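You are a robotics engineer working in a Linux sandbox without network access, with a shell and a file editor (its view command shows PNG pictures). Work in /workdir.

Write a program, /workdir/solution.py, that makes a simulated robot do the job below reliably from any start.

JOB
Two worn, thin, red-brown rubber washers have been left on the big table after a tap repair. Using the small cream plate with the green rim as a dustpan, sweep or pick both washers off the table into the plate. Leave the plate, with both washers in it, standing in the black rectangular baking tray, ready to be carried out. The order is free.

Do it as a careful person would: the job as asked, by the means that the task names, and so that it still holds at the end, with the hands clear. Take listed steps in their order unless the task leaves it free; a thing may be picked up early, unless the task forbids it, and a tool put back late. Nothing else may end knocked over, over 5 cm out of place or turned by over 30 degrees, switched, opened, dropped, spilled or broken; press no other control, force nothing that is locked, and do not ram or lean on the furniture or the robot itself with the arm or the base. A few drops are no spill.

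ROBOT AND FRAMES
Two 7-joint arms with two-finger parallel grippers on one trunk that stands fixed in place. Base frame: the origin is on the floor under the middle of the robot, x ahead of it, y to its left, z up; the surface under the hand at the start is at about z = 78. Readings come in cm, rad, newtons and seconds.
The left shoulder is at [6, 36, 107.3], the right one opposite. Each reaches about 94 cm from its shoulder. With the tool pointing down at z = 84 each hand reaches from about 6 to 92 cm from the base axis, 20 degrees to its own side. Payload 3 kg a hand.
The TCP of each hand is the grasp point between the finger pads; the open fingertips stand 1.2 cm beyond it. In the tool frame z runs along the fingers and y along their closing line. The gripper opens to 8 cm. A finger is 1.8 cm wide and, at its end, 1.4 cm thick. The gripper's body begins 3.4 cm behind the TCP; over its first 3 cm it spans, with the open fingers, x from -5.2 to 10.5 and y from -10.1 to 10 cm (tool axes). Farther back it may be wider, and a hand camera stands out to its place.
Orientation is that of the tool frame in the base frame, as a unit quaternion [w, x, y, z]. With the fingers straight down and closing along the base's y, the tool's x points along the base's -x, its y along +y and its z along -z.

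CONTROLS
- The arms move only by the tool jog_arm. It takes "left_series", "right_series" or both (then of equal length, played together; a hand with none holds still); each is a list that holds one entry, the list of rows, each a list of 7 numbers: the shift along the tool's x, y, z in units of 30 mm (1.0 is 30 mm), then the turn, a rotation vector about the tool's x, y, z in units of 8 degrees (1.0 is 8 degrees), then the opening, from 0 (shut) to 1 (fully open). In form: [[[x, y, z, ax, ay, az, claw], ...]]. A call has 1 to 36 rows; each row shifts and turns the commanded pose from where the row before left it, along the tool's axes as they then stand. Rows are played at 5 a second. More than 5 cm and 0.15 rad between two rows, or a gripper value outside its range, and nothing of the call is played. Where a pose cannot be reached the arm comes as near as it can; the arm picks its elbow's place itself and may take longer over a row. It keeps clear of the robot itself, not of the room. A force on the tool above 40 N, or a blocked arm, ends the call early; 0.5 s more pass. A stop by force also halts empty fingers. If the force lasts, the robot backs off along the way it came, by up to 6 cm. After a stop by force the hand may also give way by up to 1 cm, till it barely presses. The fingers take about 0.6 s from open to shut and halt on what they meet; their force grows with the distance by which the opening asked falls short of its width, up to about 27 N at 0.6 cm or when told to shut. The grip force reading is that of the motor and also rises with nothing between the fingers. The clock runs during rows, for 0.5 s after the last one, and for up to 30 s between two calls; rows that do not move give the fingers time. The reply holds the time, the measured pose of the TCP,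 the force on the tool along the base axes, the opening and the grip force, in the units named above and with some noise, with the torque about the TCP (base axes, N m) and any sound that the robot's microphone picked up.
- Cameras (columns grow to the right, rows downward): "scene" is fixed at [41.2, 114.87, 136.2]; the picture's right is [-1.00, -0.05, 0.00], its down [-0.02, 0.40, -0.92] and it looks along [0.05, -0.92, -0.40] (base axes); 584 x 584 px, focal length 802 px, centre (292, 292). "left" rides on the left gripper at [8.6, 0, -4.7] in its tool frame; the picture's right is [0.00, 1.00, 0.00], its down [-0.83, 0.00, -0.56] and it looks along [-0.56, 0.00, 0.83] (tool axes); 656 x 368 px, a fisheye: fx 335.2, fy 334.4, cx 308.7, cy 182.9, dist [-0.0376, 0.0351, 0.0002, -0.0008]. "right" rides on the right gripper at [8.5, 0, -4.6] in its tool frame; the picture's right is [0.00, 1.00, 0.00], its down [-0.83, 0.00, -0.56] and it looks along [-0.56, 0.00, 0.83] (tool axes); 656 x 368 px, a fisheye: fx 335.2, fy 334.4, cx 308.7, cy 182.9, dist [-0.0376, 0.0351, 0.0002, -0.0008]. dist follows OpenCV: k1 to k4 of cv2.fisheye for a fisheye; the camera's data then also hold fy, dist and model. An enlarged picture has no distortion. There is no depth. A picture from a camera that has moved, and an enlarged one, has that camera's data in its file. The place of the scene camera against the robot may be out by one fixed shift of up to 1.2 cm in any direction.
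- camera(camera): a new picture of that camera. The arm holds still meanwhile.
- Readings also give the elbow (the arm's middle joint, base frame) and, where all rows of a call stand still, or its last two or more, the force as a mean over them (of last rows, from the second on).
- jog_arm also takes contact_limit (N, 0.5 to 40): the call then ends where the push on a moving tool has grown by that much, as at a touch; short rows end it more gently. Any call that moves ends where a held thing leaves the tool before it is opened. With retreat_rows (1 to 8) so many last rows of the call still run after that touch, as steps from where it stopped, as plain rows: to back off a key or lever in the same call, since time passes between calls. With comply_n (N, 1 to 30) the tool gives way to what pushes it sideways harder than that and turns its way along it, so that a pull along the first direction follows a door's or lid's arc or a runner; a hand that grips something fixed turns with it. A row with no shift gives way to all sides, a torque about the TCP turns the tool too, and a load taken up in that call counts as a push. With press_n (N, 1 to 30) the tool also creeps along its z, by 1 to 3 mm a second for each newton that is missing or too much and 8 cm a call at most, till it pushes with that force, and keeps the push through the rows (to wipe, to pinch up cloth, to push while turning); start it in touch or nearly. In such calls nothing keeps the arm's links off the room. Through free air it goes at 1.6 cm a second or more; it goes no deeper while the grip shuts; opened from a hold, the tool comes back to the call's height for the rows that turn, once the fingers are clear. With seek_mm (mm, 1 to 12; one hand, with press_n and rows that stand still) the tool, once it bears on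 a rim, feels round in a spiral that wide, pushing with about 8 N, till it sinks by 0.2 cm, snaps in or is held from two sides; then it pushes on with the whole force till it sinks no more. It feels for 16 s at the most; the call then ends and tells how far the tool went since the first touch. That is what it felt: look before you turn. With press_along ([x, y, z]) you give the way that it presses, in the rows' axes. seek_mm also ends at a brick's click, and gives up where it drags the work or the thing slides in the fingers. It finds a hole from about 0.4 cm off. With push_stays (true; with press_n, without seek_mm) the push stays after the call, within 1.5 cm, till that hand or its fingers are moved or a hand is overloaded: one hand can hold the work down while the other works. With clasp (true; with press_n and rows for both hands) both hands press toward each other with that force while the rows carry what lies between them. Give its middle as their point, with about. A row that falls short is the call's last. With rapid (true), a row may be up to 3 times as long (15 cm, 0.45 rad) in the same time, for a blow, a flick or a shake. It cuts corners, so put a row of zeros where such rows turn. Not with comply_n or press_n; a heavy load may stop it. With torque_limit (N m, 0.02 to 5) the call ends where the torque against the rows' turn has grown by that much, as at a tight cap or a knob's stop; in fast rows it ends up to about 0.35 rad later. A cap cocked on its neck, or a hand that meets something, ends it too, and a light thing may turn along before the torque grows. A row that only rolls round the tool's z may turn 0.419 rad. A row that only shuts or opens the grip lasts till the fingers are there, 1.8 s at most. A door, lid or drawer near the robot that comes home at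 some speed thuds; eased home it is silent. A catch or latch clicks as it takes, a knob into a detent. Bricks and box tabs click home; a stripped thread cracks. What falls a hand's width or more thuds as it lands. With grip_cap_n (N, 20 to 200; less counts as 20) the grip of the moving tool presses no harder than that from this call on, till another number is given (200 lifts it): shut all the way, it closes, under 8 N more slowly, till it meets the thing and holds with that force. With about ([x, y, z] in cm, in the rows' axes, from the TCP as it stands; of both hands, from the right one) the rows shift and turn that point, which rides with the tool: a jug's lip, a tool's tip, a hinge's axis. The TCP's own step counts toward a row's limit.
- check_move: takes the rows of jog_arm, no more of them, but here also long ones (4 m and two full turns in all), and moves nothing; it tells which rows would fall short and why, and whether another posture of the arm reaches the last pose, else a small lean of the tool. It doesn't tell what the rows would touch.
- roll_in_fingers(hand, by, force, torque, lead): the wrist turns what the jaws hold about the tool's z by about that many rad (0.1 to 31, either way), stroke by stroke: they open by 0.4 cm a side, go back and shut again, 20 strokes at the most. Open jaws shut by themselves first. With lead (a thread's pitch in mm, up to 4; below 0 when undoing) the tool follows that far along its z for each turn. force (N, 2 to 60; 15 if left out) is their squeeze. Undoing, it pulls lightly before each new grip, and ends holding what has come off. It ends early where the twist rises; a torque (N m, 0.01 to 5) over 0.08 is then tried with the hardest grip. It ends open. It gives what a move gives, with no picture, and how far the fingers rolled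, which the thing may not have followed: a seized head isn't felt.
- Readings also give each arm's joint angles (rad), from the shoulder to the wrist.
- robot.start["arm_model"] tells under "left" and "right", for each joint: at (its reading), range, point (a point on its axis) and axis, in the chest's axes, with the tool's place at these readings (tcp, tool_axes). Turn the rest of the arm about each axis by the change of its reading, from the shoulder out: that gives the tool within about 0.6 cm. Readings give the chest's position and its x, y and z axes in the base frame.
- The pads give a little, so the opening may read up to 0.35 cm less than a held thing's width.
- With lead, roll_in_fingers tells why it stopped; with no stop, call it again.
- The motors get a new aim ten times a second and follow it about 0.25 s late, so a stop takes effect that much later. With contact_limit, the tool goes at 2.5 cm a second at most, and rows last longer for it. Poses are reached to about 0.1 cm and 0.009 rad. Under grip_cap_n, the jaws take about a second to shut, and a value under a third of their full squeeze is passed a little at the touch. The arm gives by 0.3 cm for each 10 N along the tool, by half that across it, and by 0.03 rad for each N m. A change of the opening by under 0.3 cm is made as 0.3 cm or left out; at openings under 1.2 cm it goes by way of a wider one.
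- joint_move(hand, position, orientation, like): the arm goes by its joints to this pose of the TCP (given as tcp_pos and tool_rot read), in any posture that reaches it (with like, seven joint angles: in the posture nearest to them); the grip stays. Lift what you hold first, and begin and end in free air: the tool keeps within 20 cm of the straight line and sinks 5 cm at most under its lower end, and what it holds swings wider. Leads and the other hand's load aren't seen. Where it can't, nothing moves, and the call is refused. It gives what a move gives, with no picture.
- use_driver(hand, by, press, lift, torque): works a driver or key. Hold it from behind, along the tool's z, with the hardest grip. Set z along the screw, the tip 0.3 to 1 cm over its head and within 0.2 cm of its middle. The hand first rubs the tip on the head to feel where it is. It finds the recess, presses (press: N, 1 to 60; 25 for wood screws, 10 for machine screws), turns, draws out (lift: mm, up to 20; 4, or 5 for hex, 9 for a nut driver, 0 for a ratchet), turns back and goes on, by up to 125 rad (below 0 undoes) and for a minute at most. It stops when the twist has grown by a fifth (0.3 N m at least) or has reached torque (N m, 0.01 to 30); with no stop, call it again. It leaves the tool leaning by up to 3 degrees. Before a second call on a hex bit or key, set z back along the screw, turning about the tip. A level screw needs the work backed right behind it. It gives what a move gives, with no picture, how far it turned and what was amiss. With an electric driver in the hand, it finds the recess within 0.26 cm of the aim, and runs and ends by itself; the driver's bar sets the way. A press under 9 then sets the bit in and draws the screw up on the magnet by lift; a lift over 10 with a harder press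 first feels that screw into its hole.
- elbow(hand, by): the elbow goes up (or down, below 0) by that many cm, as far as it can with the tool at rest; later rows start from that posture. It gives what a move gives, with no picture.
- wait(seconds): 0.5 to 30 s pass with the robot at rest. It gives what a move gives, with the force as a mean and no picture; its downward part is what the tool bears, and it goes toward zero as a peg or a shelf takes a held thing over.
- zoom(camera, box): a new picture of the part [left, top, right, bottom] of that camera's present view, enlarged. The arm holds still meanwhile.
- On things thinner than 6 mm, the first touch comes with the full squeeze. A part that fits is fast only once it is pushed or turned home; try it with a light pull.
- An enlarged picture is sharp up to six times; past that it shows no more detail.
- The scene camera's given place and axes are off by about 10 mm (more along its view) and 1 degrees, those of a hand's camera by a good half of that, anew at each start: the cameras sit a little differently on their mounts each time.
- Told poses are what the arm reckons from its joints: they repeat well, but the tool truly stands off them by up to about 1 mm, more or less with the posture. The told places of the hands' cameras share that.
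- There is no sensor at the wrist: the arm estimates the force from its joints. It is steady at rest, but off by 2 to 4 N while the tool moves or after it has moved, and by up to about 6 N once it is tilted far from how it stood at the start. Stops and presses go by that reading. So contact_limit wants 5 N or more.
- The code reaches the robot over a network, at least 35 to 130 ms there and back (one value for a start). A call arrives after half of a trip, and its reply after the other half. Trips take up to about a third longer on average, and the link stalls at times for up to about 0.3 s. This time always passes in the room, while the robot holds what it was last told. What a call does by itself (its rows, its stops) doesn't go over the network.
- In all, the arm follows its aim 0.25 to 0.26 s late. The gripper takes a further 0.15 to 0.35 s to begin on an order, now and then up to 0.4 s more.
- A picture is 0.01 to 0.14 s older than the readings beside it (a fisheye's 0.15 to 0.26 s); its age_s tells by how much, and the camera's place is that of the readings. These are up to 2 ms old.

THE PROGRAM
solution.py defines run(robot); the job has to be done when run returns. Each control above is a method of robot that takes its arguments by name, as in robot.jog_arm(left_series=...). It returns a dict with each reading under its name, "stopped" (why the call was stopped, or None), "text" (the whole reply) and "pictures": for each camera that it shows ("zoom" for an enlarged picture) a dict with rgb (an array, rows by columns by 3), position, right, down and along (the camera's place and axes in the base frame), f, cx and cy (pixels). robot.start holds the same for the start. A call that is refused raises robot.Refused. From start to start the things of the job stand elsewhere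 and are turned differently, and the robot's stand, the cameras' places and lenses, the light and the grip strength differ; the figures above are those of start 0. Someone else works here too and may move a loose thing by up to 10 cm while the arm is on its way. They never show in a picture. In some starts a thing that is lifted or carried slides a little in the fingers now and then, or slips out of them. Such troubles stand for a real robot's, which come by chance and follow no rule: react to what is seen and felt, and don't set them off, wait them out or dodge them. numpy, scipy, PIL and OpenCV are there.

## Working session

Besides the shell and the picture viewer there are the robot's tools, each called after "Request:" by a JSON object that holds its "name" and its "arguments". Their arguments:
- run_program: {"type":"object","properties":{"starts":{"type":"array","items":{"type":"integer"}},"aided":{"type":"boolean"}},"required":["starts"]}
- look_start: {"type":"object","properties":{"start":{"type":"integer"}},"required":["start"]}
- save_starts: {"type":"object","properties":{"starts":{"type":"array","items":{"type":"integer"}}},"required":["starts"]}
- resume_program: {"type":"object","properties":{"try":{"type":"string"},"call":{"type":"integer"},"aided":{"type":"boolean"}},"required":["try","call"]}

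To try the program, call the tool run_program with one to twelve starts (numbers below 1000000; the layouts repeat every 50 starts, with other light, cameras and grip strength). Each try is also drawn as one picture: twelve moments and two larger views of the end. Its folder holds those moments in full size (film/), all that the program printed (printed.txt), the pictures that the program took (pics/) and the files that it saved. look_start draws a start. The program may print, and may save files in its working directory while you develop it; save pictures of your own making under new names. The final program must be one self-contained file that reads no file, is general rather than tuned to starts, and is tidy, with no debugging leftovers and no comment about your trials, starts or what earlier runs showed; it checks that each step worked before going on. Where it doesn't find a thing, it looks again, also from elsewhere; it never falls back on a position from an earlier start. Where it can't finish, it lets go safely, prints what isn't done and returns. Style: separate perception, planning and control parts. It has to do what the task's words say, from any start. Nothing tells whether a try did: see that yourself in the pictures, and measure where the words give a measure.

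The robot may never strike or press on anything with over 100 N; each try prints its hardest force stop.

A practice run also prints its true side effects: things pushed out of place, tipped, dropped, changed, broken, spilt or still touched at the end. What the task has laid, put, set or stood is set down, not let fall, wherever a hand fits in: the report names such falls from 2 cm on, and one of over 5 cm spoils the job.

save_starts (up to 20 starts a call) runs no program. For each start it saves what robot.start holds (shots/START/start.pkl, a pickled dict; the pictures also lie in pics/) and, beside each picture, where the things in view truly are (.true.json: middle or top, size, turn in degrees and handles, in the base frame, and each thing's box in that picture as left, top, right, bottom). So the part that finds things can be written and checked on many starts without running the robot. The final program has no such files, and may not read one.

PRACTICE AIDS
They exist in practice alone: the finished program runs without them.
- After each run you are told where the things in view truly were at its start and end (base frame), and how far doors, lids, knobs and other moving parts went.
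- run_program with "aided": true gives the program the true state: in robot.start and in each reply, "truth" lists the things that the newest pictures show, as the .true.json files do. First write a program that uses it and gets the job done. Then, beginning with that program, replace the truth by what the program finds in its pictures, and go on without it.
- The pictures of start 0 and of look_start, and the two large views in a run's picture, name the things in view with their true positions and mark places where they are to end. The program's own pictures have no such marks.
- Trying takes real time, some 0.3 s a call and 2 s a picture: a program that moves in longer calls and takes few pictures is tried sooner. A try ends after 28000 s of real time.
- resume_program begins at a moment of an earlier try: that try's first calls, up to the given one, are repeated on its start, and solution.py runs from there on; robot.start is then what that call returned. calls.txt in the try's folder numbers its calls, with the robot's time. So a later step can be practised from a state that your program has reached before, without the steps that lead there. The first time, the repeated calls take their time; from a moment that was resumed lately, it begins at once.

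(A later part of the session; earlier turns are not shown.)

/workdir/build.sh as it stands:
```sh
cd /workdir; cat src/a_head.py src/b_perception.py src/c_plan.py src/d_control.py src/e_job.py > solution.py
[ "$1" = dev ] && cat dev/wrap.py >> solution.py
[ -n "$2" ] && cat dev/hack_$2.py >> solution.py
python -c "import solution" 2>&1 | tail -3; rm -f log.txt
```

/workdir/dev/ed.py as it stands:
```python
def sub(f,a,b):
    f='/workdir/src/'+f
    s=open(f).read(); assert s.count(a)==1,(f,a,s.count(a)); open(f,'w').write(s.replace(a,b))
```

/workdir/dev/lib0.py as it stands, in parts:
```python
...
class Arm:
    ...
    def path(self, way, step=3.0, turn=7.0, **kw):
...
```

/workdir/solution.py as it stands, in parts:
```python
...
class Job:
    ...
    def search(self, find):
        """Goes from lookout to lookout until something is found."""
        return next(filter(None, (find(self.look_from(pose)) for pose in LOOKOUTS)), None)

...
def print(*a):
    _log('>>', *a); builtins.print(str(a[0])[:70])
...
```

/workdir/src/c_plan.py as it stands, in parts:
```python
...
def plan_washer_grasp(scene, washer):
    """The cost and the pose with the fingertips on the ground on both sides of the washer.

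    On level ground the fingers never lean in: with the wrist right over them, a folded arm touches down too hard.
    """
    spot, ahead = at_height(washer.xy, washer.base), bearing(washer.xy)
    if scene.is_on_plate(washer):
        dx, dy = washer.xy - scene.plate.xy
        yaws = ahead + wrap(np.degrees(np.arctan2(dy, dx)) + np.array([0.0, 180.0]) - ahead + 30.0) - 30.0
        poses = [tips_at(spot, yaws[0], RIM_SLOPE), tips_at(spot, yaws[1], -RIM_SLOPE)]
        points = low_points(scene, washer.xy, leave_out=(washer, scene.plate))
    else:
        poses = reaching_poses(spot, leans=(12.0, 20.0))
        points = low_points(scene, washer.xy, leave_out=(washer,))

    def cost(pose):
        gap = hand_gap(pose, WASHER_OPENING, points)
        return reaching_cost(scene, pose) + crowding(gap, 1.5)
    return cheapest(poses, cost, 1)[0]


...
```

```bash
cd /workdir && python dev/brief.py 039; grep -n "tray(" runs/039_start97/log.txt | cut -c1-260; sed -n 70,100p runs/036_start8/log.txt | cut -c1-230; sed -n 76,86p runs/036_start8/calls.txt | cut -c1-160
```

```text
039_start8 RISE 0.03 beyond 0.7 lean 0.0 tilt 0.0 s59; RISE None beyond -0.25 lean 0.0 tilt 0.0 s68; RISE 0.07 beyond 0.7 lean 0.0 tilt 0.0 s65; RISE None beyond -0.25 lean 10.0 tilt 0.0 s68; RISE 0.05 beyond 0.7 lean 0.0 tilt 4.5 s67; Done: the plate stands in the tray with both was
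039_start47 RISE 0.06 beyond 0.7 lean 0.0 tilt 0.0 s30; RISE None beyond -0.25 lean 0.0 tilt 0.0 s30; RISE -0.02 beyond 0.7 lean 0.0 tilt 0.0 s19; RISE None beyond -0.25 lean 0.0 tilt 0.0 s26; RISE -0.06 beyond 0.7 lean 0.0 tilt -4.5 s28; Done: the plate stands in the tray with both was
039_start71 RISE 0.0 beyond 0.7 lean 0.0 tilt 0.0 s21; RISE None beyond -0.25 lean 0.0 tilt 0.0 s47; RISE -0.01 beyond 0.7 lean 0.0 tilt 0.0 s21; RISE None beyond -0.25 lean 0.0 tilt 0.0 s44; RISE -0.02 beyond 0.7 lean 0.0 tilt -4.5 s39; Done: the plate stands in the tray with both was
039_start97 32:tray moved 6.6 in travel; RISE -0.02 beyond 0.7 lean 0.0 tilt 0.0 s30; RISE None beyond -0.25 lean 0.0 tilt 0.0 s30; RISE -0.03 beyond 0.7 lean 0.0 tilt 0.0 s19; RISE None beyond -0.25 lean 0.0 tilt 0.0 s26; RISE -0.02 beyond 0.7 lean 0.0 tilt -4.5 s28; Done: the plate stands in the tray with both was
039_start121 RISE 0.04 beyond 0.7 lean 0.0 tilt 0.0 s21; RISE None beyond -0.25 lean 0.0 tilt 0.0 s47; RISE 0.03 beyond 0.7 lean 0.0 tilt 0.0 s21; RISE None beyond -0.25 lean 0.0 tilt 0.0 s44; RISE -0.02 beyond 0.7 lean 0.0 tilt 4.5 s39; Done: the plate stands in the tray with both was
039_start123 RISE -0.04 beyond 0.7 lean 0.0 tilt 0.0 s24; RISE None beyond -0.25 lean 0.0 tilt 0.0 s43; RISE -0.01 beyond 0.7 lean 0.0 tilt 0.0 s24; RISE None beyond -0.25 lean 0.0 tilt 0.0 s40; RISE -0.0 beyond 0.7 lean 0.0 tilt -4.5 s37; Done: the plate stands in the tray with both was
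039_start124 RISE -0.01 beyond 0.7 lean 0.0 tilt 0.0 s33; !45:fetch_washer:| left hand out of reach, approa; RISE None beyond -0.25 lean 0.0 tilt 0.0 s24; RISE -0.02 beyond 0.7 lean 0.0 tilt 0.0 s24; RISE None beyond -0.25 lean -10.0 tilt 0.0 s24; RISE -0.03 beyond 0.7 lean 0.0 tilt -4.5 s24; Done: the plate stands in the tray with both was
1:1 move t5 p[39.5, 53.3, 103.2] w8.0 F[0, 0, -1] q[2.7, 0.0, 1.0, -0.5] plate(33.6,12.3,79.2)/0 tray(49.3,59.5,79.2)/0 washer(32.0,41.0,78.1)/0 washer(43.5,38.7,78.1)/0 cork(52.9,35.0,79.2)/90 carboy(79.5,18.0,103.0)/0 
22:32 travel/go_to/move t59 p[43.5, 38.8, 82.5] w4.2 F[0, 1, 1] q[2.8, 0.1, 0.3, -1.4] tray(53.1,64.9,79.2)/0 
101 look/keep/picture t169 p[57.7, -11.9, 91.2] w4.22 F[-2, 3, 1] q[1.5, -0.2, 1.0, -0.4]  
>> Setback: the washer is not where it was.
102 recover/move t170 p[57.7, -11.9, 93.0] w4.22 F[-2, 3, 1] q[1.5, -0.2, 1.0, -0.4]  
103 look_from/travel/set_opening t172 p[57.7, -11.9, 93.0] w7.99 F[-2, 3, 2] q[1.5, -0.2, 1.0, -0.4]  
105 travel/go_to/move t176 p[65.7, 14.2, 114.1] w7.99 F[-2, 2, -1] q[1.6, -0.0, 1.3, 0.0]  
107 look/keep/picture t177 p[65.7, 14.2, 114.1] w7.99 F[-2, 2, -1] q[1.6, -0.0, 1.3, 0.0]  
108 travel/go_to/move t182 p[41.7, -24.7, 101.8] w7.99 F[-1, 3, 0] q[1.4, -0.2, 1.2, 0.1]  
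110 look/keep/picture t183 p[41.7, -24.7, 101.9] w7.99 F[-1, 3, 0] q[1.4, -0.2, 1.2, 0.1]  
111 travel/go_to/move t188 p[49.9, 8.0, 120.1] w7.99 F[-2, 2, 1] q[1.6, 0.2, 1.8, 0.5]  
113 look/keep/picture t189 p[49.9, 8.0, 120.1] w7.99 F[-2, 2, 1] q[1.6, 0.2, 1.8, 0.5]  
114 travel/go_to/move t193 p[42.0, 40.1, 120.0] w7.99 F[-2, 3, 0] q[2.1, -0.1, 1.8, -0.0]  
116 look/keep/picture t194 p[42.0, 40.0, 120.0] w7.99 F[-2, 3, 0] q[2.1, -0.1, 1.8, -0.0]  
117 reach_for_washer/travel/set_opening t196 p[42.0, 40.0, 120.0] w4.22 F[-2, 3, 0] q[2.1, -0.1, 1.8, -0.0]  
119 travel/go_to/move t202 p[57.7, -11.9, 93.0] w4.22 F[-2, 6, 1] q[1.5, -0.2, 1.0, 0.1]  
120 travel/go_to/move t203 p[57.7, -11.9, 91.2] w4.22 F[-2, 4, 1] q[1.5, -0.2, 1.0, 0.1]  
122 look/keep/picture t204 p[57.7, -11.9, 91.2] w4.22 F[-2, 4, 1] q[1.5, -0.2, 1.0, 0.1]  
>> Setback: the washer is not where it was.
123 recover/move t205 p[57.7, -11.9, 93.0] w4.22 F[0, 5, 0] q[1.5, -0.2, 1.0, 0.1]  
124 look_from/travel/set_opening t207 p[57.7, -11.9, 93.0] w7.99 F[0, 5, 0] q[1.5, -0.2, 1.0, 0.1]  
126 travel/go_to/move t211 p[65.7, 14.3, 114.0] w7.99 F[-3, 2, -1] q[1.6, -0.0, 1.3, 0.0]  
128 look/keep/picture t212 p[65.7, 14.3, 114.0] w7.99 F[-3, 2, -1] q[1.6, -0.0, 1.3, 0.0]  
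129 travel/go_to/move t217 p[41.6, -24.8, 101.9] w7.99 F[0, 5, 1] q[1.4, -0.2, 1.2, 0.1]  
131 look/keep/picture t218 p[41.7, -24.7, 102.0] w7.99 F[0, 5, 1] q[1.4, -0.2, 1.2, 0.1]  
132 travel/go_to/move t223 p[50.0, 8.0, 120.0] w7.99 F[0, 4, -2] q[1.6, 0.2, 1.8, 0.5]  
134 look/keep/picture t224 p[50.0, 8.0, 120.0] w7.99 F[0, 4, -2] q[1.6, 0.2, 1.8, 0.5]  
135 travel/go_to/move t228 p[42.0, 39.9, 120.1] w7.99 F[-2, 1, -2] q[2.1, -0.1, 1.8, -0.0]  
137 look/keep/picture t229 p[42.0, 40.0, 120.1] w7.99 F[-2, 1, -2] q[2.1, -0.1, 1.8, -0.0]  
138 reach_for_washer/travel/set_opening t231 p[42.0, 40.0, 120.1] w4.22 F[-2, 0, -2] q[2.1, -0.1, 1.8, -0.0]  
140 travel/go_to/move t238 p[57.7, -11.8, 92.9] w4.22 F[-1, 4, 0] q[1.5, -0.1, 1.0, -1.0]  
141 travel/go_to/move t238 p[57.7, -11.8, 91.2] w4.22 F[-2, 5, 3] q[1.5, -0.1, 1.0, -1.0]  
143 look/keep/picture t240 p[57.7, -11.8, 91.2] w4.22 F[-2, 5, 3] q[1.5, -0.1, 1.0, -1.0]  
76 124.2 s jog_arm
77 125.9 s jog_arm
78 126.9 s wait
79 128.3 s jog_arm
80 130.9 s jog_arm
81 133.4 s jog_arm
82 134.8 s jog_arm
83 135.8 s wait
84 140.5 s jog_arm
85 141.5 s wait
86 141.6 s camera
```

```bash
cd /workdir && grep -n "washer(" runs/036_start8/log.txt | cut -c1-250
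```

```text
1:1 move t3 p[49.6, 14.1, 101.1] w7.99 F[0, 0, 0] q[2.4, 0.0, 0.9, 0.5] plate(45.2,-30.9,79.2)/0 tray(78.7,9.4,79.2)/0 washer(61.7,-1.2,78.1)/0 washer(53.0,-20.2,78.1)/0 cork(65.7,-16.2,79.2)/90 carboy(72.4,-47.0,103.0)/0 
29:42 do_next_part/fetch_washer/set_opening t69 p[61.9, -1.2, 79.3] w2.22 F[-1, 2, 3] q[1.7, -0.3, 0.7, -0.4] washer(61.8,-1.2,78.2)/0 washer(53.0,-20.2,78.1)/0 
30:44 do_next_part/fetch_washer/move t71 p[62.0, -1.2, 82.8] w2.22 F[0, 6, 1] q[1.7, -0.3, 0.8, -0.4] washer(61.9,-1.2,81.7)/0 washer(53.0,-20.2,78.1)/0 
31:45 fetch_washer/go_to/move t78 p[46.3, -28.7, 82.8] w2.22 F[-1, 4, 1] q[1.2, -0.4, 1.0, -0.5] washer(46.2,-28.7,81.5)/0 washer(53.0,-20.2,78.1)/0 
33:49 fetch_washer/lay_washer_down/feel_down t82 p[46.2, -28.7, 80.4] w2.22 F[-1, 4, 0] q[1.1, -0.4, 1.0, -0.5] washer(46.2,-28.7,79.1)/0 washer(53.0,-20.2,78.1)/0 
34:51 fetch_washer/lay_washer_down/feel_down t85 p[46.2, -28.7, 80.0] w2.22 F[-1, 5, 0] q[1.1, -0.4, 1.0, -0.5] washer(46.2,-28.7,78.7)/0 washer(53.0,-20.2,78.1)/0 
36:52 fetch_washer/lay_washer_down/set_opening t86 p[46.2, -28.7, 80.0] w2.81 F[-2, 5, 0] q[1.1, -0.4, 1.0, -0.5] washer(46.2,-28.7,78.6)/0 washer(53.0,-20.2,78.1)/0 
53:77 do_next_part/fetch_washer/set_opening t126 p[53.1, -20.3, 79.3] w2.22 F[-1, 2, 2] q[1.3, -0.4, 0.9, -0.8] washer(46.2,-28.7,78.6)/0 washer(53.0,-20.2,78.2)/2 
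54:79 do_next_part/fetch_washer/move t128 p[53.0, -20.2, 82.7] w2.22 F[-3, 2, -1] q[1.4, -0.4, 0.9, -0.8] washer(46.2,-28.7,78.6)/0 washer(52.9,-20.1,81.6)/2 
55:80 fetch_washer/go_to/move t131 p[51.0, -24.4, 82.7] w0.0 F[0, 2, 0] q[1.3, -0.4, 0.9, -0.5] washer(46.2,-28.7,78.6)/0 washer(54.9,-14.2,79.2)/88 !! stopped in row 10 (left hand): the held thing left the tool; the commanded pose is now the
57:81 recover/move t133 p[51.0, -24.4, 93.0] w0.0 F[0, 3, -2] q[1.3, -0.3, 1.1, -0.5] washer(46.2,-28.7,78.6)/0 washer(57.1,-10.9,79.2)/90 
157:222 move_plate/hook_plate/move t377 p[39.8, -32.0, 79.6] w6.55 F[-7, 2, 3] q[1.2, -0.2, 0.9, -0.2] plate(45.3,-30.9,79.2)/0 washer(46.3,-28.6,78.7)/0 washer(57.1,-10.9,79.2)/90 
158:223 move_plate/hook_plate/move_while_opening t380 p[39.9, -31.9, 79.9] w3.51 F[-2, 2, 1] q[1.2, -0.2, 0.9, -0.1] plate(46.5,-30.6,79.4)/2 washer(47.4,-28.4,78.8)/2 washer(57.1,-10.9,79.2)/90 
159:224 move_plate/hook_plate/set_opening t385 p[40.0, -32.1, 80.5] w2.22 F[0, 2, 8] q[1.2, -0.3, 0.9, -0.1] plate(46.9,-30.6,79.6)/5 washer(47.7,-28.4,79.0)/5 washer(57.1,-10.9,79.2)/90 
160:226 do_next_part/move_plate/move t392 p[41.2, -31.7, 83.1] w0.48 F[-1, 3, 0] q[1.3, -0.5, 0.9, 0.2] plate(47.2,-30.3,80.9)/19 washer(47.9,-28.1,79.9)/19 washer(57.1,-10.9,79.2)/90 
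161:227 move_plate/carry_plate/feel_way t394 p[41.2, -31.7, 86.7] w0.48 F[-2, 2, -4] q[1.3, -0.5, 0.9, 0.2] plate(47.1,-30.3,84.3)/21 washer(47.9,-28.1,83.3)/21 washer(57.1,-10.9,79.2)/90 
162:228 keep/picture/settle t396 p[41.2, -31.7, 86.7] w0.48 F[-1, 2, -4] q[1.3, -0.5, 0.9, 0.2] washer(47.9,-28.0,83.2)/21 washer(57.1,-10.9,79.2)/90 
164:230 move_plate/carry_plate/feel_way t398 p[42.5, -28.2, 86.8] w0.48 F[-1, 2, -4] q[1.5, -0.6, 0.9, 0.2] plate(48.4,-26.5,84.4)/20 washer(49.0,-24.2,83.4)/20 washer(57.1,-10.9,79.2)/90 
166:233 move_plate/carry_plate/feel_way t401 p[43.8, -24.9, 86.7] w0.48 F[-1, 2, -1] q[1.6, -0.6, 0.8, 0.3] plate(49.6,-22.7,84.3)/20 washer(50.0,-20.4,83.3)/20 washer(57.1,-10.9,79.2)/90 
168:236 move_plate/carry_plate/feel_way t404 p[45.2, -21.4, 86.7] w0.48 F[-1, 2, -2] q[1.7, -0.6, 0.8, 0.3] plate(50.8,-18.9,84.3)/20 washer(51.1,-16.5,83.3)/20 washer(57.1,-10.9,79.2)/90 
169:237 keep/picture/settle t405 p[45.2, -21.4, 86.7] w0.48 F[0, 2, -2] q[1.7, -0.6, 0.8, 0.3] washer(51.1,-16.6,83.3)/20 washer(57.1,-10.9,79.2)/90 
171:239 move_plate/carry_plate/feel_way t407 p[46.7, -18.2, 86.7] w0.48 F[-1, 3, -3] q[1.7, -0.6, 0.8, 0.3] plate(52.2,-15.3,84.4)/20 washer(52.3,-12.9,83.4)/20 washer(57.1,-10.9,79.2)/90 
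172:240 keep/picture/settle t408 p[46.7, -18.2, 86.7] w0.48 F[-1, 3, -3] q[1.7, -0.6, 0.8, 0.3] washer(52.3,-13.0,83.4)/20 washer(57.1,-10.9,79.2)/90 
174:242 move_plate/carry_plate/feel_way t410 p[48.6, -15.0, 86.7] w0.48 F[-1, 2, 1] q[1.8, -0.6, 0.8, 0.4] plate(53.9,-11.8,84.4)/20 washer(53.9,-9.5,83.3)/20 washer(57.1,-10.9,79.2)/90 
175:243 keep/picture/settle t411 p[48.6, -15.1, 86.7] w0.48 F[0, 3, 1] q[1.8, -0.6, 0.8, 0.4] plate(53.8,-11.9,84.4)/20 washer(53.8,-9.6,83.4)/20 washer(57.1,-10.9,79.2)/90 
177:245 move_plate/carry_plate/feel_way t414 p[50.7, -12.1, 86.7] w0.48 F[-1, 3, -1] q[1.8, -0.6, 0.8, 0.4] plate(55.7,-8.6,84.3)/20 washer(55.6,-6.3,83.3)/20 washer(57.1,-10.9,79.2)/90 
179:248 move_plate/carry_plate/feel_way t417 p[52.9, -9.3, 86.8] w0.48 F[-1, 2, -4] q[1.8, -0.5, 0.8, 0.4] plate(57.7,-5.5,84.4)/20 washer(57.5,-3.1,83.4)/20 washer(57.1,-10.9,79.2)/90 
180:249 keep/picture/settle t418 p[52.9, -9.3, 86.7] w0.48 F[-1, 2, -4] q[1.8, -0.5, 0.8, 0.4] washer(57.4,-3.2,83.4)/20 washer(57.1,-10.9,79.2)/90 
182:251 move_plate/carry_plate/feel_way t420 p[55.4, -6.7, 86.7] w0.48 F[0, 3, -1] q[1.8, -0.5, 0.8, 0.4] plate(60.0,-2.6,84.4)/20 washer(59.6,-0.3,83.4)/20 washer(57.1,-10.9,79.2)/90 
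184:254 move_plate/carry_plate/feel_way t423 p[58.2, -4.2, 86.7] w0.48 F[0, 2, -2] q[1.8, -0.5, 0.8, 0.3] plate(62.5,0.2,84.3)/20 washer(61.9,2.5,83.3)/20 washer(57.1,-10.9,79.2)/90 
185:255 keep/picture/settle t424 p[58.2, -4.2, 86.7] w0.48 F[0, 2, -2] q[1.8, -0.5, 0.8, 0.3] plate(62.5,0.2,84.4)/20 washer(62.0,2.5,83.3)/20 washer(57.1,-10.9,79.2)/90 
187:257 move_plate/carry_plate/feel_way t426 p[61.2, -1.9, 86.7] w0.48 F[-1, 1, -3] q[1.7, -0.5, 0.8, 0.3] plate(65.3,2.8,84.4)/20 washer(64.6,5.0,83.4)/20 washer(57.1,-10.9,79.2)/90 
189:260 move_plate/carry_plate/feel_way t430 p[64.5, 0.4, 86.7] w0.48 F[-1, 4, -3] q[1.7, -0.4, 0.8, 0.3] plate(68.2,5.3,84.4)/20 washer(67.4,7.5,83.4)/20 washer(57.1,-10.9,79.2)/90 
191:263 move_plate/carry_plate/feel_way t433 p[68.0, 2.5, 86.7] w0.48 F[-3, 3, -1] q[1.6, -0.4, 0.9, 0.3] plate(71.4,7.6,84.3)/20 washer(70.4,9.8,83.3)/20 washer(57.1,-10.9,79.2)/90 
192:264 keep/picture/settle t434 p[68.0, 2.5, 86.7] w0.48 F[-3, 3, -2] q[1.6, -0.4, 0.9, 0.3] washer(70.4,9.7,83.3)/20 washer(57.1,-10.9,79.2)/90 
194:266 move_plate/carry_plate/feel_way t436 p[71.4, 4.5, 86.7] w0.48 F[-2, 2, -2] q[1.4, -0.4, 0.9, 0.2] plate(74.5,9.9,84.4)/20 washer(73.3,11.9,83.4)/20 washer(57.1,-10.9,79.2)/90 
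196:269 move_plate/carry_plate/feel_way t440 p[75.0, 6.5, 86.6] w0.48 F[2, 2, -3] q[1.3, -0.3, 1.0, 0.2] plate(77.8,12.1,84.3)/20 washer(76.5,14.1,83.2)/20 washer(57.1,-10.9,79.2)/90 
197:270 keep/picture/settle t441 p[75.0, 6.5, 86.6] w0.48 F[2, 2, -3] q[1.3, -0.3, 1.0, 0.2] washer(76.5,14.0,83.3)/20 washer(57.1,-10.9,79.2)/90 
199:272 move_plate/put_plate_down/move t444 p[74.9, 6.2, 83.0] w0.55 F[1, 4, 6] q[1.3, -0.3, 1.0, 0.2] plate(77.7,11.8,81.1)/17 washer(76.4,13.9,80.1)/17 washer(57.1,-10.9,79.2)/90 
200:273 move_plate/put_plate_down/move_while_opening t450 p[74.2, 5.1, 80.4] w6.47 F[2, 3, 1] q[1.3, -0.0, 0.9, -0.0] plate(77.6,11.6,79.6)/0 washer(77.3,15.4,79.0)/0 washer(57.1,-10.9,79.2)/90 
```

Request:
{"name": "resume_program", "arguments": {"try": "036_start8", "call": 84, "aided": true}}

```text
start 8: the program ran to its end; ended at 367 s after 146 calls; force stops 0; side effects: none; picture: runs/040_start8/film.png
truly, at the start (base frame, cm): tap washer middle [61.7, -1.2, 78.1], turned 116.0 degrees; small plate middle [45.2, -30.9, 79.2], turned -139.0 degrees; tap washer middle [53.0, -20.2, 78.1], turned -37.0 degrees; baking tray middle [78.7, 9.4, 79.2], turned 121.0 degrees; cork middle [65.7, -16.2, 79.2], turned 45.0 degrees; empty carboy middle [72.4, -47.0, 103.0], turned 103.0 degrees
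truly, at the end (base frame, cm): tap washer middle [81.5, 9.5, 79.0], turned 75.0 degrees; small plate middle [79.9, 7.5, 79.6], turned -146.0 degrees; tap washer middle [81.6, 5.4, 79.0], turned -42.0 degrees; baking tray middle [78.7, 9.4, 79.2], turned 121.0 degrees; disc player plug middle [85.2, 35.0, 81.2], turned 45.0 degrees; cork middle [65.7, -16.2, 79.2], turned 45.0 degrees; disc player cord middle [94.0, 43.8, 89.5]; wrapped sweet middle [102.3, -11.8, 80.8], turned -97.0 degrees; wrapped sweet middle [106.3, -5.3, 80.8], turned -147.0 degrees; wrapped sweet middle [103.9, -8.3, 79.2], turned -122.0 degrees; wrapped sweet middle [106.4, -10.2, 82.4], turned -143.0 degrees; wrapped sweet middle [107.0, -9.7, 80.8], turned -125.0 degrees
Done: the plate stands in the tray with both washers in it.
```

```bash
cd /workdir && sed -n 1,75p runs/040_start8/log.txt | cut -c1-220
```

```text
1 move t143 p[65.7, 14.3, 114.1] w7.99 F[-1, 3, 0] q[1.6, -0.0, 1.3, 0.0] plate(45.2,-30.9,79.2)/0 tray(78.7,9.4,79.2)/0 washer(46.2,-28.7,78.6)/0 washer(57.1,-10.9,79.2)/90   
2 look_from/travel/set_opening t143 p[65.7, 14.2, 114.1] w7.99 F[-1, 3, 1] q[1.6, -0.0, 1.3, 0.0]  
4 travel/go_to/move t147 p[50.0, 8.0, 120.0] w7.99 F[0, 2, -1] q[1.6, 0.2, 1.8, 0.5]  
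6 look/keep/picture t148 p[50.0, 8.0, 120.0] w7.99 F[0, 2, -1] q[1.6, 0.2, 1.8, 0.5]  
7 travel/go_to/move t152 p[36.8, -25.8, 101.9] w7.99 F[-1, 4, -1] q[1.5, -0.2, 1.2, 0.9] cork(65.7,-16.2,79.2)/90 carboy(72.4,-47.0,103.0)/0 
9 look/keep/picture t153 p[36.8, -25.8, 102.0] w7.99 F[-1, 4, 0] q[1.5, -0.2, 1.2, 0.9]  
10 travel/go_to/move t156 p[43.4, -23.8, 99.0] w7.99 F[-2, 4, 1] q[1.5, -0.4, 1.1, -0.2]  
12 look/keep/picture t157 p[43.4, -23.8, 99.0] w7.99 F[-2, 4, 1] q[1.5, -0.4, 1.1, -0.2]  
13 travel/go_to/move t161 p[47.2, -23.8, 98.0] w7.99 F[-2, 4, 2] q[1.3, -0.5, 1.2, -1.2]  
15 look/keep/picture t162 p[47.3, -23.8, 98.0] w7.99 F[-2, 4, 2] q[1.3, -0.5, 1.2, -1.2]  
16 travel/go_to/move t169 p[50.0, 8.0, 120.1] w7.99 F[0, 3, -2] q[1.6, 0.1, 1.8, 0.5]  
18 look/keep/picture t170 p[50.0, 8.0, 120.1] w7.99 F[0, 3, -2] q[1.6, 0.1, 1.8, 0.5]  
19 travel/go_to/move t174 p[42.0, 40.1, 120.0] w7.99 F[-1, 2, 2] q[2.1, -0.0, 1.8, -0.1]  
21 look/keep/picture t175 p[42.0, 40.0, 120.0] w7.99 F[-1, 2, 2] q[2.1, -0.0, 1.8, -0.1]  
22 travel/go_to/move t179 p[66.1, 13.7, 114.0] w7.99 F[-2, 4, 1] q[1.6, -0.1, 1.3, 0.0]  
24 look/keep/picture t180 p[66.1, 13.7, 114.0] w7.99 F[-2, 4, 1] q[1.6, -0.1, 1.3, 0.0]  
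25 travel/go_to/move t185 p[41.6, -24.7, 101.9] w7.99 F[-1, 4, -2] q[1.4, -0.3, 1.2, 0.2]  
27 look/keep/picture t186 p[41.6, -24.7, 101.9] w7.99 F[-1, 4, -2] q[1.4, -0.3, 1.2, 0.2]  
28 reach_for_washer/travel/set_opening t188 p[41.6, -24.7, 101.9] w4.22 F[-1, 4, -2] q[1.4, -0.3, 1.2, 0.2]  
30 travel/go_to/move t192 p[57.1, -11.0, 93.0] w4.22 F[-4, 3, 0] q[1.6, -0.3, 1.0, -0.3]  
31 travel/go_to/move t193 p[57.2, -10.9, 91.2] w4.22 F[-2, 4, 2] q[1.6, -0.3, 1.0, -0.3]  
33 look/keep/picture t194 p[57.2, -10.9, 91.2] w4.22 F[-2, 4, 2] q[1.6, -0.3, 1.0, -0.3]  
34 tip_over/travel/move t195 p[57.1, -11.0, 93.0] w4.22 F[-2, 3, 0] q[1.6, -0.3, 1.0, -0.3]  
35 tip_over/travel/set_opening t197 p[57.1, -11.0, 93.0] w0.0 F[-1, 2, 1] q[1.6, -0.3, 1.0, -0.3]  
37 travel/go_to/move t199 p[59.8, -12.8, 93.0] w0.0 F[-1, 3, -1] q[1.4, -0.3, 1.1, -0.4]  
38 travel/go_to/move t201 p[59.9, -12.8, 83.9] w0.0 F[-1, 2, 2] q[1.4, -0.4, 0.9, -0.3]  
39 reach_for_washer/tip_over/move t205 p[57.2, -11.1, 80.7] w0.0 F[0, 1, 0] q[1.6, -0.4, 0.8, -0.3] washer(46.2,-28.7,78.6)/0 washer(55.9,-10.1,78.1)/0 
40 reach_for_washer/tip_over/move t206 p[57.2, -11.1, 83.9] w0.0 F[-1, 4, 0] q[1.6, -0.4, 0.9, -0.3]  
41 reach_for_washer/travel/set_opening t208 p[57.2, -11.1, 83.9] w4.14 F[-1, 3, 0] q[1.6, -0.4, 0.9, -0.3]  
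43 travel/go_to/move t211 p[57.2, -11.0, 91.2] w4.14 F[0, 4, -2] q[1.6, -0.3, 1.0, -0.3]  
45 look/keep/picture t212 p[57.2, -11.0, 91.2] w4.14 F[0, 4, -3] q[1.6, -0.3, 1.0, -0.3]  
46 travel/go_to/move t214 p[56.0, -10.0, 82.4] w4.14 F[-1, 3, 1] q[1.7, -0.4, 0.8, -0.3]  
48 look/keep/picture t215 p[56.0, -10.0, 82.4] w4.14 F[-1, 3, 1] q[1.7, -0.4, 0.8, -0.3]  
49 do_next_part/fetch_washer/move t216 p[56.0, -10.2, 82.5] w4.14 F[-1, 3, 0] q[1.7, -0.4, 0.8, -0.3]  
51 do_next_part/fetch_washer/feel_down t219 p[56.0, -10.2, 79.9] w4.14 F[-1, 2, 0] q[1.6, -0.4, 0.8, -0.3]  
53 do_next_part/fetch_washer/feel_down t223 p[56.1, -10.2, 79.3] w4.14 F[0, 2, 0] q[1.6, -0.4, 0.8, -0.3]  !! stopped in row 13 (left hand): the force on the tool changed by as much as was asked; the 
RISE 0.04 beyond 0.7 lean 0.0 tilt 0.0 s60
54 do_next_part/fetch_washer/set_opening t224 p[56.0, -10.2, 79.3] w2.22 F[0, 3, -1] q[1.6, -0.4, 0.8, -0.3] washer(46.2,-28.7,78.6)/0 washer(55.8,-10.1,78.2)/0 
56 do_next_part/fetch_washer/move t227 p[56.0, -10.2, 82.8] w2.22 F[-1, 4, -2] q[1.7, -0.4, 0.8, -0.3] washer(46.2,-28.7,78.6)/0 washer(55.8,-10.1,81.6)/0 
57 fetch_washer/go_to/move t232 p[46.5, -32.7, 82.8] w2.22 F[-1, 6, -2] q[1.1, -0.4, 0.8, 0.2] washer(46.2,-28.7,78.6)/0 washer(46.5,-32.7,81.7)/10 
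59 look/keep/picture t233 p[46.5, -32.7, 82.8] w2.22 F[-1, 6, -2] q[1.1, -0.4, 0.8, 0.2]  
61 fetch_washer/lay_washer_down/feel_down t236 p[46.8, -32.6, 80.6] w2.22 F[-1, 2, -1] q[1.1, -0.4, 0.8, 0.2] washer(46.2,-28.7,78.6)/0 washer(46.7,-32.7,79.5)/10 
62 lay_washer_down/feel_down/settle t237 p[46.8, -32.6, 80.7] w2.22 F[-1, 2, -1] q[1.1, -0.4, 0.8, 0.2] washer(46.2,-28.7,78.6)/0 washer(46.8,-32.7,79.5)/10 
63 fetch_washer/lay_washer_down/feel_down t239 p[46.7, -32.7, 80.2] w2.22 F[0, 4, 0] q[1.1, -0.4, 0.8, 0.2] washer(46.2,-28.7,78.6)/0 washer(46.7,-32.7,79.1)/10 
RISE None beyond -0.25 lean 10.0 tilt 0.0 s68
64 fetch_washer/lay_washer_down/set_opening t240 p[46.7, -32.6, 80.2] w2.81 F[0, 4, 0] q[1.1, -0.4, 0.8, 0.2] washer(46.2,-28.7,78.6)/0 washer(46.7,-32.7,78.6)/0 
66 look_from/travel/move t244 p[46.7, -32.6, 93.0] w2.81 F[-1, 4, -2] q[1.2, -0.4, 1.0, 0.2]  
67 look_from/travel/set_opening t246 p[46.7, -32.6, 93.0] w7.99 F[-1, 4, -2] q[1.2, -0.4, 1.0, 0.2]  
69 travel/go_to/move t252 p[65.8, 14.4, 113.8] w7.99 F[-2, 1, -2] q[1.6, -0.1, 1.3, 0.0]  
71 look/keep/picture t253 p[65.8, 14.4, 113.9] w7.99 F[-2, 1, -2] q[1.6, -0.1, 1.3, 0.0]  
72 travel/go_to/move t258 p[41.7, -24.7, 102.1] w7.99 F[-1, 2, -1] q[1.4, -0.3, 1.2, 0.2]  
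74 look/keep/picture t260 p[41.7, -24.7, 102.1] w7.99 F[-2, 2, -1] q[1.4, -0.3, 1.2, 0.2]  
75 reach_for_plate/<genexpr>/can_follow t260 p[41.7, -24.7, 102.1] w7.99 F[-2, 2, -1] q[1.4, -0.3, 1.2, 0.2]  !!  | every row is in reach
76 reach_for_plate/travel/set_opening t261 p[41.7, -24.7, 102.1] w6.47 F[-2, 2, -1] q[1.4, -0.3, 1.2, 0.2]  
78 travel/go_to/move t264 p[38.2, -31.1, 93.1] w6.47 F[-1, 4, 1] q[1.3, -0.5, 1.1, -0.2]  
79 travel/go_to/move t267 p[38.3, -31.1, 82.9] w6.47 F[-2, 5, 0] q[1.3, -0.5, 0.9, -0.2]  
81 look/keep/picture t268 p[38.3, -31.1, 82.9] w6.47 F[-2, 5, -1] q[1.3, -0.5, 0.9, -0.2]  
82 move_plate/hook_plate/move t269 p[38.3, -31.0, 82.8] w6.47 F[-2, 6, -1] q[1.3, -0.5, 0.9, -0.2]  
84 move_plate/hook_plate/feel_down t272 p[38.3, -31.0, 80.3] w6.47 F[-2, 4, 2] q[1.3, -0.5, 0.9, -0.2]  
86 move_plate/hook_plate/feel_down t276 p[38.3, -30.9, 79.6] w6.47 F[-2, 4, 1] q[1.3, -0.5, 0.9, -0.2]  !! stopped in row 13 (left hand): the force on the tool changed by as much as was asked; the 
RISE 0.01 beyond 0.7 lean 0.0 tilt 4.5 s65
87 move_plate/hook_plate/move t278 p[39.6, -31.1, 79.6] w6.55 F[-9, 4, 4] q[1.3, -0.5, 0.9, -0.2] plate(45.3,-30.9,79.2)/0 washer(46.3,-28.7,78.7)/0 washer(46.8,-32.7,78.7)/0 
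88 move_plate/hook_plate/move_while_opening t281 p[39.8, -31.0, 79.8] w3.4 F[-3, 2, 0] q[1.3, -0.6, 0.9, -0.2] plate(46.8,-31.0,79.3)/1 washer(47.8,-28.7,78.7)/1 washer(48.3,-32.8,78.7)/1 
89 move_plate/hook_plate/set_opening t287 p[40.0, -31.2, 80.4] w2.33 F[1, 5, 7] q[1.3, -0.6, 0.9, -0.1] plate(47.0,-31.2,79.6)/4 washer(48.0,-29.0,79.0)/4 washer(48.5,-33.0,78.9)/4 
91 do_next_part/move_plate/move t294 p[41.0, -31.0, 83.1] w0.52 F[-2, 3, -2] q[1.4, -0.9, 0.8, 0.2] plate(47.2,-31.1,80.9)/19 washer(48.2,-28.9,80.0)/19 washer(48.6,-33.0,79.8)/19 
92 move_plate/carry_plate/feel_way t296 p[41.0, -31.0, 86.7] w0.52 F[0, 3, -4] q[1.4, -0.9, 0.8, 0.2] plate(47.2,-31.1,84.3)/20 washer(48.2,-28.9,83.4)/20 washer(48.6,-33.0,83.2)/20 
93 keep/picture/settle t297 p[41.0, -31.0, 86.7] w0.52 F[0, 3, -4] q[1.4, -0.9, 0.8, 0.2] washer(48.2,-28.9,83.4)/20 washer(48.5,-33.0,83.3)/20 
94 look/keep/picture t297 p[41.0, -31.0, 86.7] w0.52 F[0, 3, -4] q[1.4, -0.9, 0.8, 0.2]  
95 move_plate/carry_plate/feel_way t299 p[42.6, -27.1, 86.7] w0.52 F[1, 1, -3] q[1.6, -0.9, 0.8, 0.2] plate(48.8,-27.3,84.3)/20 washer(49.8,-25.0,83.4)/20 washer(50.1,-29.1,83.2)/20 
96 keep/picture/settle t300 p[42.6, -27.1, 86.7] w0.52 F[1, 1, -3] q[1.6, -0.9, 0.8, 0.2] plate(48.7,-27.3,84.3)/20 washer(49.7,-25.0,83.4)/20 washer(50.1,-29.1,83.2)/20 
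97 look/keep/picture t300 p[42.6, -27.1, 86.7] w0.52 F[1, 1, -3] q[1.6, -0.9, 0.8, 0.2]  
98 move_plate/carry_plate/feel_way t303 p[44.2, -23.1, 86.8] w0.52 F[-1, 2, 0] q[1.7, -1.0, 0.7, 0.2] plate(50.3,-23.3,84.4)/20 washer(51.3,-21.1,83.5)/20 washer(51.7,-25.1,83.3)/20 
99 keep/picture/settle t304 p[44.1, -23.1, 86.7] w0.52 F[-1, 2, 0] q[1.7, -1.0, 0.7, 0.2] washer(51.3,-21.1,83.5)/20 washer(51.6,-25.1,83.3)/20 
100 look/keep/picture t304 p[44.1, -23.1, 86.7] w0.52 F[-1, 2, 0] q[1.7, -1.0, 0.7, 0.2]  
101 move_plate/carry_plate/feel_way t306 p[45.7, -19.5, 86.8] w0.52 F[0, 3, -2] q[1.8, -1.0, 0.6, 0.2] plate(51.9,-19.6,84.4)/20 washer(52.9,-17.4,83.5)/20 washer(53.2,-21.5,83.3)/20 
```

```bash
cd /workdir && cp -r src src_040 && sh build.sh && python -m py_compile solution.py && echo BUILD_OK && awk 'length>120{print FILENAME": "FNR": "length}' solution.py; python - <<'E'
import ast,re,collections
src=open('/workdir/solution.py').read(); t=ast.parse(src)
defs=[]
for n in ast.walk(t):
    if isinstance(n,(ast.FunctionDef,ast.ClassDef)): defs.append(n.name)
    if isinstance(n,(ast.Import,ast.ImportFrom)): defs+= [(a.asname or a.name) for a in n.names]
    if isinstance(n,ast.Name) and isinstance(n.ctx,ast.Store): defs.append(n.id)
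    if isinstance(n,ast.Attribute) and isinstance(n.ctx,ast.Store): defs.append(n.attr)
loads=collections.Counter()
for n in ast.walk(t):
    if isinstance(n,ast.Name) and isinstance(n.ctx,ast.Load): loads[n.id]+=1
    if isinstance(n,ast.Attribute) and isinstance(n.ctx,ast.Load): loads[n.attr]+=1
print('unused:',sorted({d for d in defs if not loads[d]}))
# unused args / locals per function
for f in ast.walk(t):
    if isinstance(f,ast.FunctionDef):
        L={n.id for n in ast.walk(f) if isinstance(n,ast.Name) and isinstance(n.ctx,ast.Load)}
        S={n.id for n in ast.walk(f) if isinstance(n,ast.Name) and isinstance(n.ctx,ast.Store)}|{a.arg for a in f.args.args}
        u=S-L-{'_','self'}
        if u: print(f.name,u)
print([l for l in src.split('\n') if re.search(r'truth|open\(|pickle|start \d|trial|debug|TODO|print\(',l)])
E
grep -n "#" solution.py | cut -c1-150
```

```text
BUILD_OK
unused: ['_', '__init__']
['                    print("Done: the plate stands in the tray with both washers in it.")', '                print(f"Setback: {setback}.")', '        print(f"Not done: {\'; \'.join(self.scene.shortfalls() or [\'the last look at the plate and the tray failed\'])}.")']
20:# The things. Heights count from a thing's underside.
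25:LIP_HEIGHT = 2.0                        # of the lip's underside
26:BAND_RADIUS, BAND_HEIGHT = 9.3, 2.2     # the green band on the lip
28:                 (PLATE_RADIUS, PLATE_HEIGHT))      # radius and height along its upper face
31:TRAY_FLARE = 0.2                        # how far the walls lean out for each cm of height
33:LOW_HEIGHT, TALL_HEIGHT = 2.7, 55.0     # allowed for other things on the table
35:# The robot.
37:ARM_LENGTH, ARM_FOLDED = 71.9, 17.0     # from the shoulder to the wrist, at the most and at the least
38:WRIST_BEHIND, WRIST_BESIDE = 20.7, 8.8  # the wrist against the TCP and the tool's axis
53:# --------------------------------------------------------------------------- geometry
99:    yaw: float = 0.0    # where the camera faces; never wrapped, so it keeps track of the wrist's wind-up
100:    tilt: float = 0.0   # the fingers swing to the camera's left
101:    lean: float = 0.0   # the fingers swing the way the camera faces
131:    base: float     # height of the middle of its foot
132:    slope: tuple = (0.0, 0.0)   # the level part of its axis, which points downhill
167:    facing: np.ndarray = None   # the level axis of one that stands on its edge
177:    yaw: float      # of the long side
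203:    table: np.ndarray   # corners of the cloth's outline
204:    low: np.ndarray     # points on low things that are not part of the job
205:    tall: np.ndarray    # points on tall ones
219:    mishaps: list = field(default_factory=list)     # poses of the hand from which a step went amiss
257:# ------------------------------------------------------------------------- perception
303:    red: np.ndarray       # against green
304:    yellow: np.ndarray    # against blue
472:    # The band is greener and darker than the plate's face just inside it.
482:    # Without the share that its height adds along the line of sight, it is wide in one direction only.
535:        # A wall that faces the camera ends at its foot, the others at their top.
616:# --------------------------------------------------------------------------- planning
620:ROLL_UP = ((3.0, 7.0), (6.0, 11.0), (10.0, 19.0), (15.0, 27.0), (20.0, 33.0))   # the plate's roll, the hand's tilt
622:ELBOW_ROOM = 5.0        # wanted before the arm is fully folded
623:TIGHT_ELBOW_ROOM = 10.0     # with less, the forearm only clears the shoulder on one side
624:TOO_COSTLY = 300.0      # a plan of this cost touches something or is out of reach
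730:    side: int       # +1: the hand is on the camera's right of the plate
805:    bow: float      # how far the way bends to the left
1003:# ---------------------------------------------------------------------------- control
1009:    FREE, CAREFUL, SLOW, FEELING = (3.5, 7.0), (1.6, 3.5), (0.4, 1.5), (0.1, 1.0)   # cm and degrees a row
1152:# -------------------------------------------------------------------------------- job
1160:CARRY_LEG = 4.0                         # how far the plate is carried between two looks
1161:MOST_DROOP, MOST_MISMATCH = 3.5, 12.0   # the plate still clears the tray's wall; the tray has not moved
1171:        self.working_pose = None    # the pose that the present step depends on
1173:    # Looking.
1266:    # Moving.
1284:    # The washers.
1332:        if rise is not None and rise > (0.6 if is_on_rim else 0.15):    # Shut there, they would wedge on its top.
1334:        if is_on_rim:   # It curves up on both sides, so the fingers get lower close to the washer.
1357:    # The plate.
1410:                self.most_mismatch *= 2.0   # A sheen on the tray looks alike and must not stop the job for good.
1463:    # The whole.
```

```bash
cd /workdir && python - <<'E'
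import sys; sys.path.insert(0,'dev')
from ed import sub
sub('c_plan.py','''ELBOW_ROOM = 5.0        # wanted before the arm is fully folded
TIGHT_ELBOW_ROOM = 10.0     # with less, the forearm only clears the shoulder on one side
TOO_COSTLY = 300.0      # a plan of this cost touches something or is out of reach''','''ELBOW_ROOM = 5.0            # wanted before the arm is fully folded
TIGHT_ELBOW_ROOM = 10.0     # with less, the forearm only clears the shoulder on one side
TOO_COSTLY = 300.0          # a plan of this cost touches something or is out of reach''')
sub('c_plan.py','''    On level ground the fingers never lean in: with the wrist right over them, a folded arm touches down too hard.
''','''    On level ground the fingers stand upright or lean out, never in, to keep the touch light.
''')
sub('a_head.py','''    base: float     # height of the middle of its foot
    slope: tuple = (0.0, 0.0)   # the level''','''    base: float                 # height of the middle of its foot
    slope: tuple = (0.0, 0.0)   # the level''')
E
sh build.sh && python -m py_compile solution.py && echo BUILD_OK && cp solution.py dev/final_candidate_2.py && cp -r src src_041 && md5sum solution.py
```

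```text
BUILD_OK
981d669835cb03d68648cacccb962840  solution.py
```

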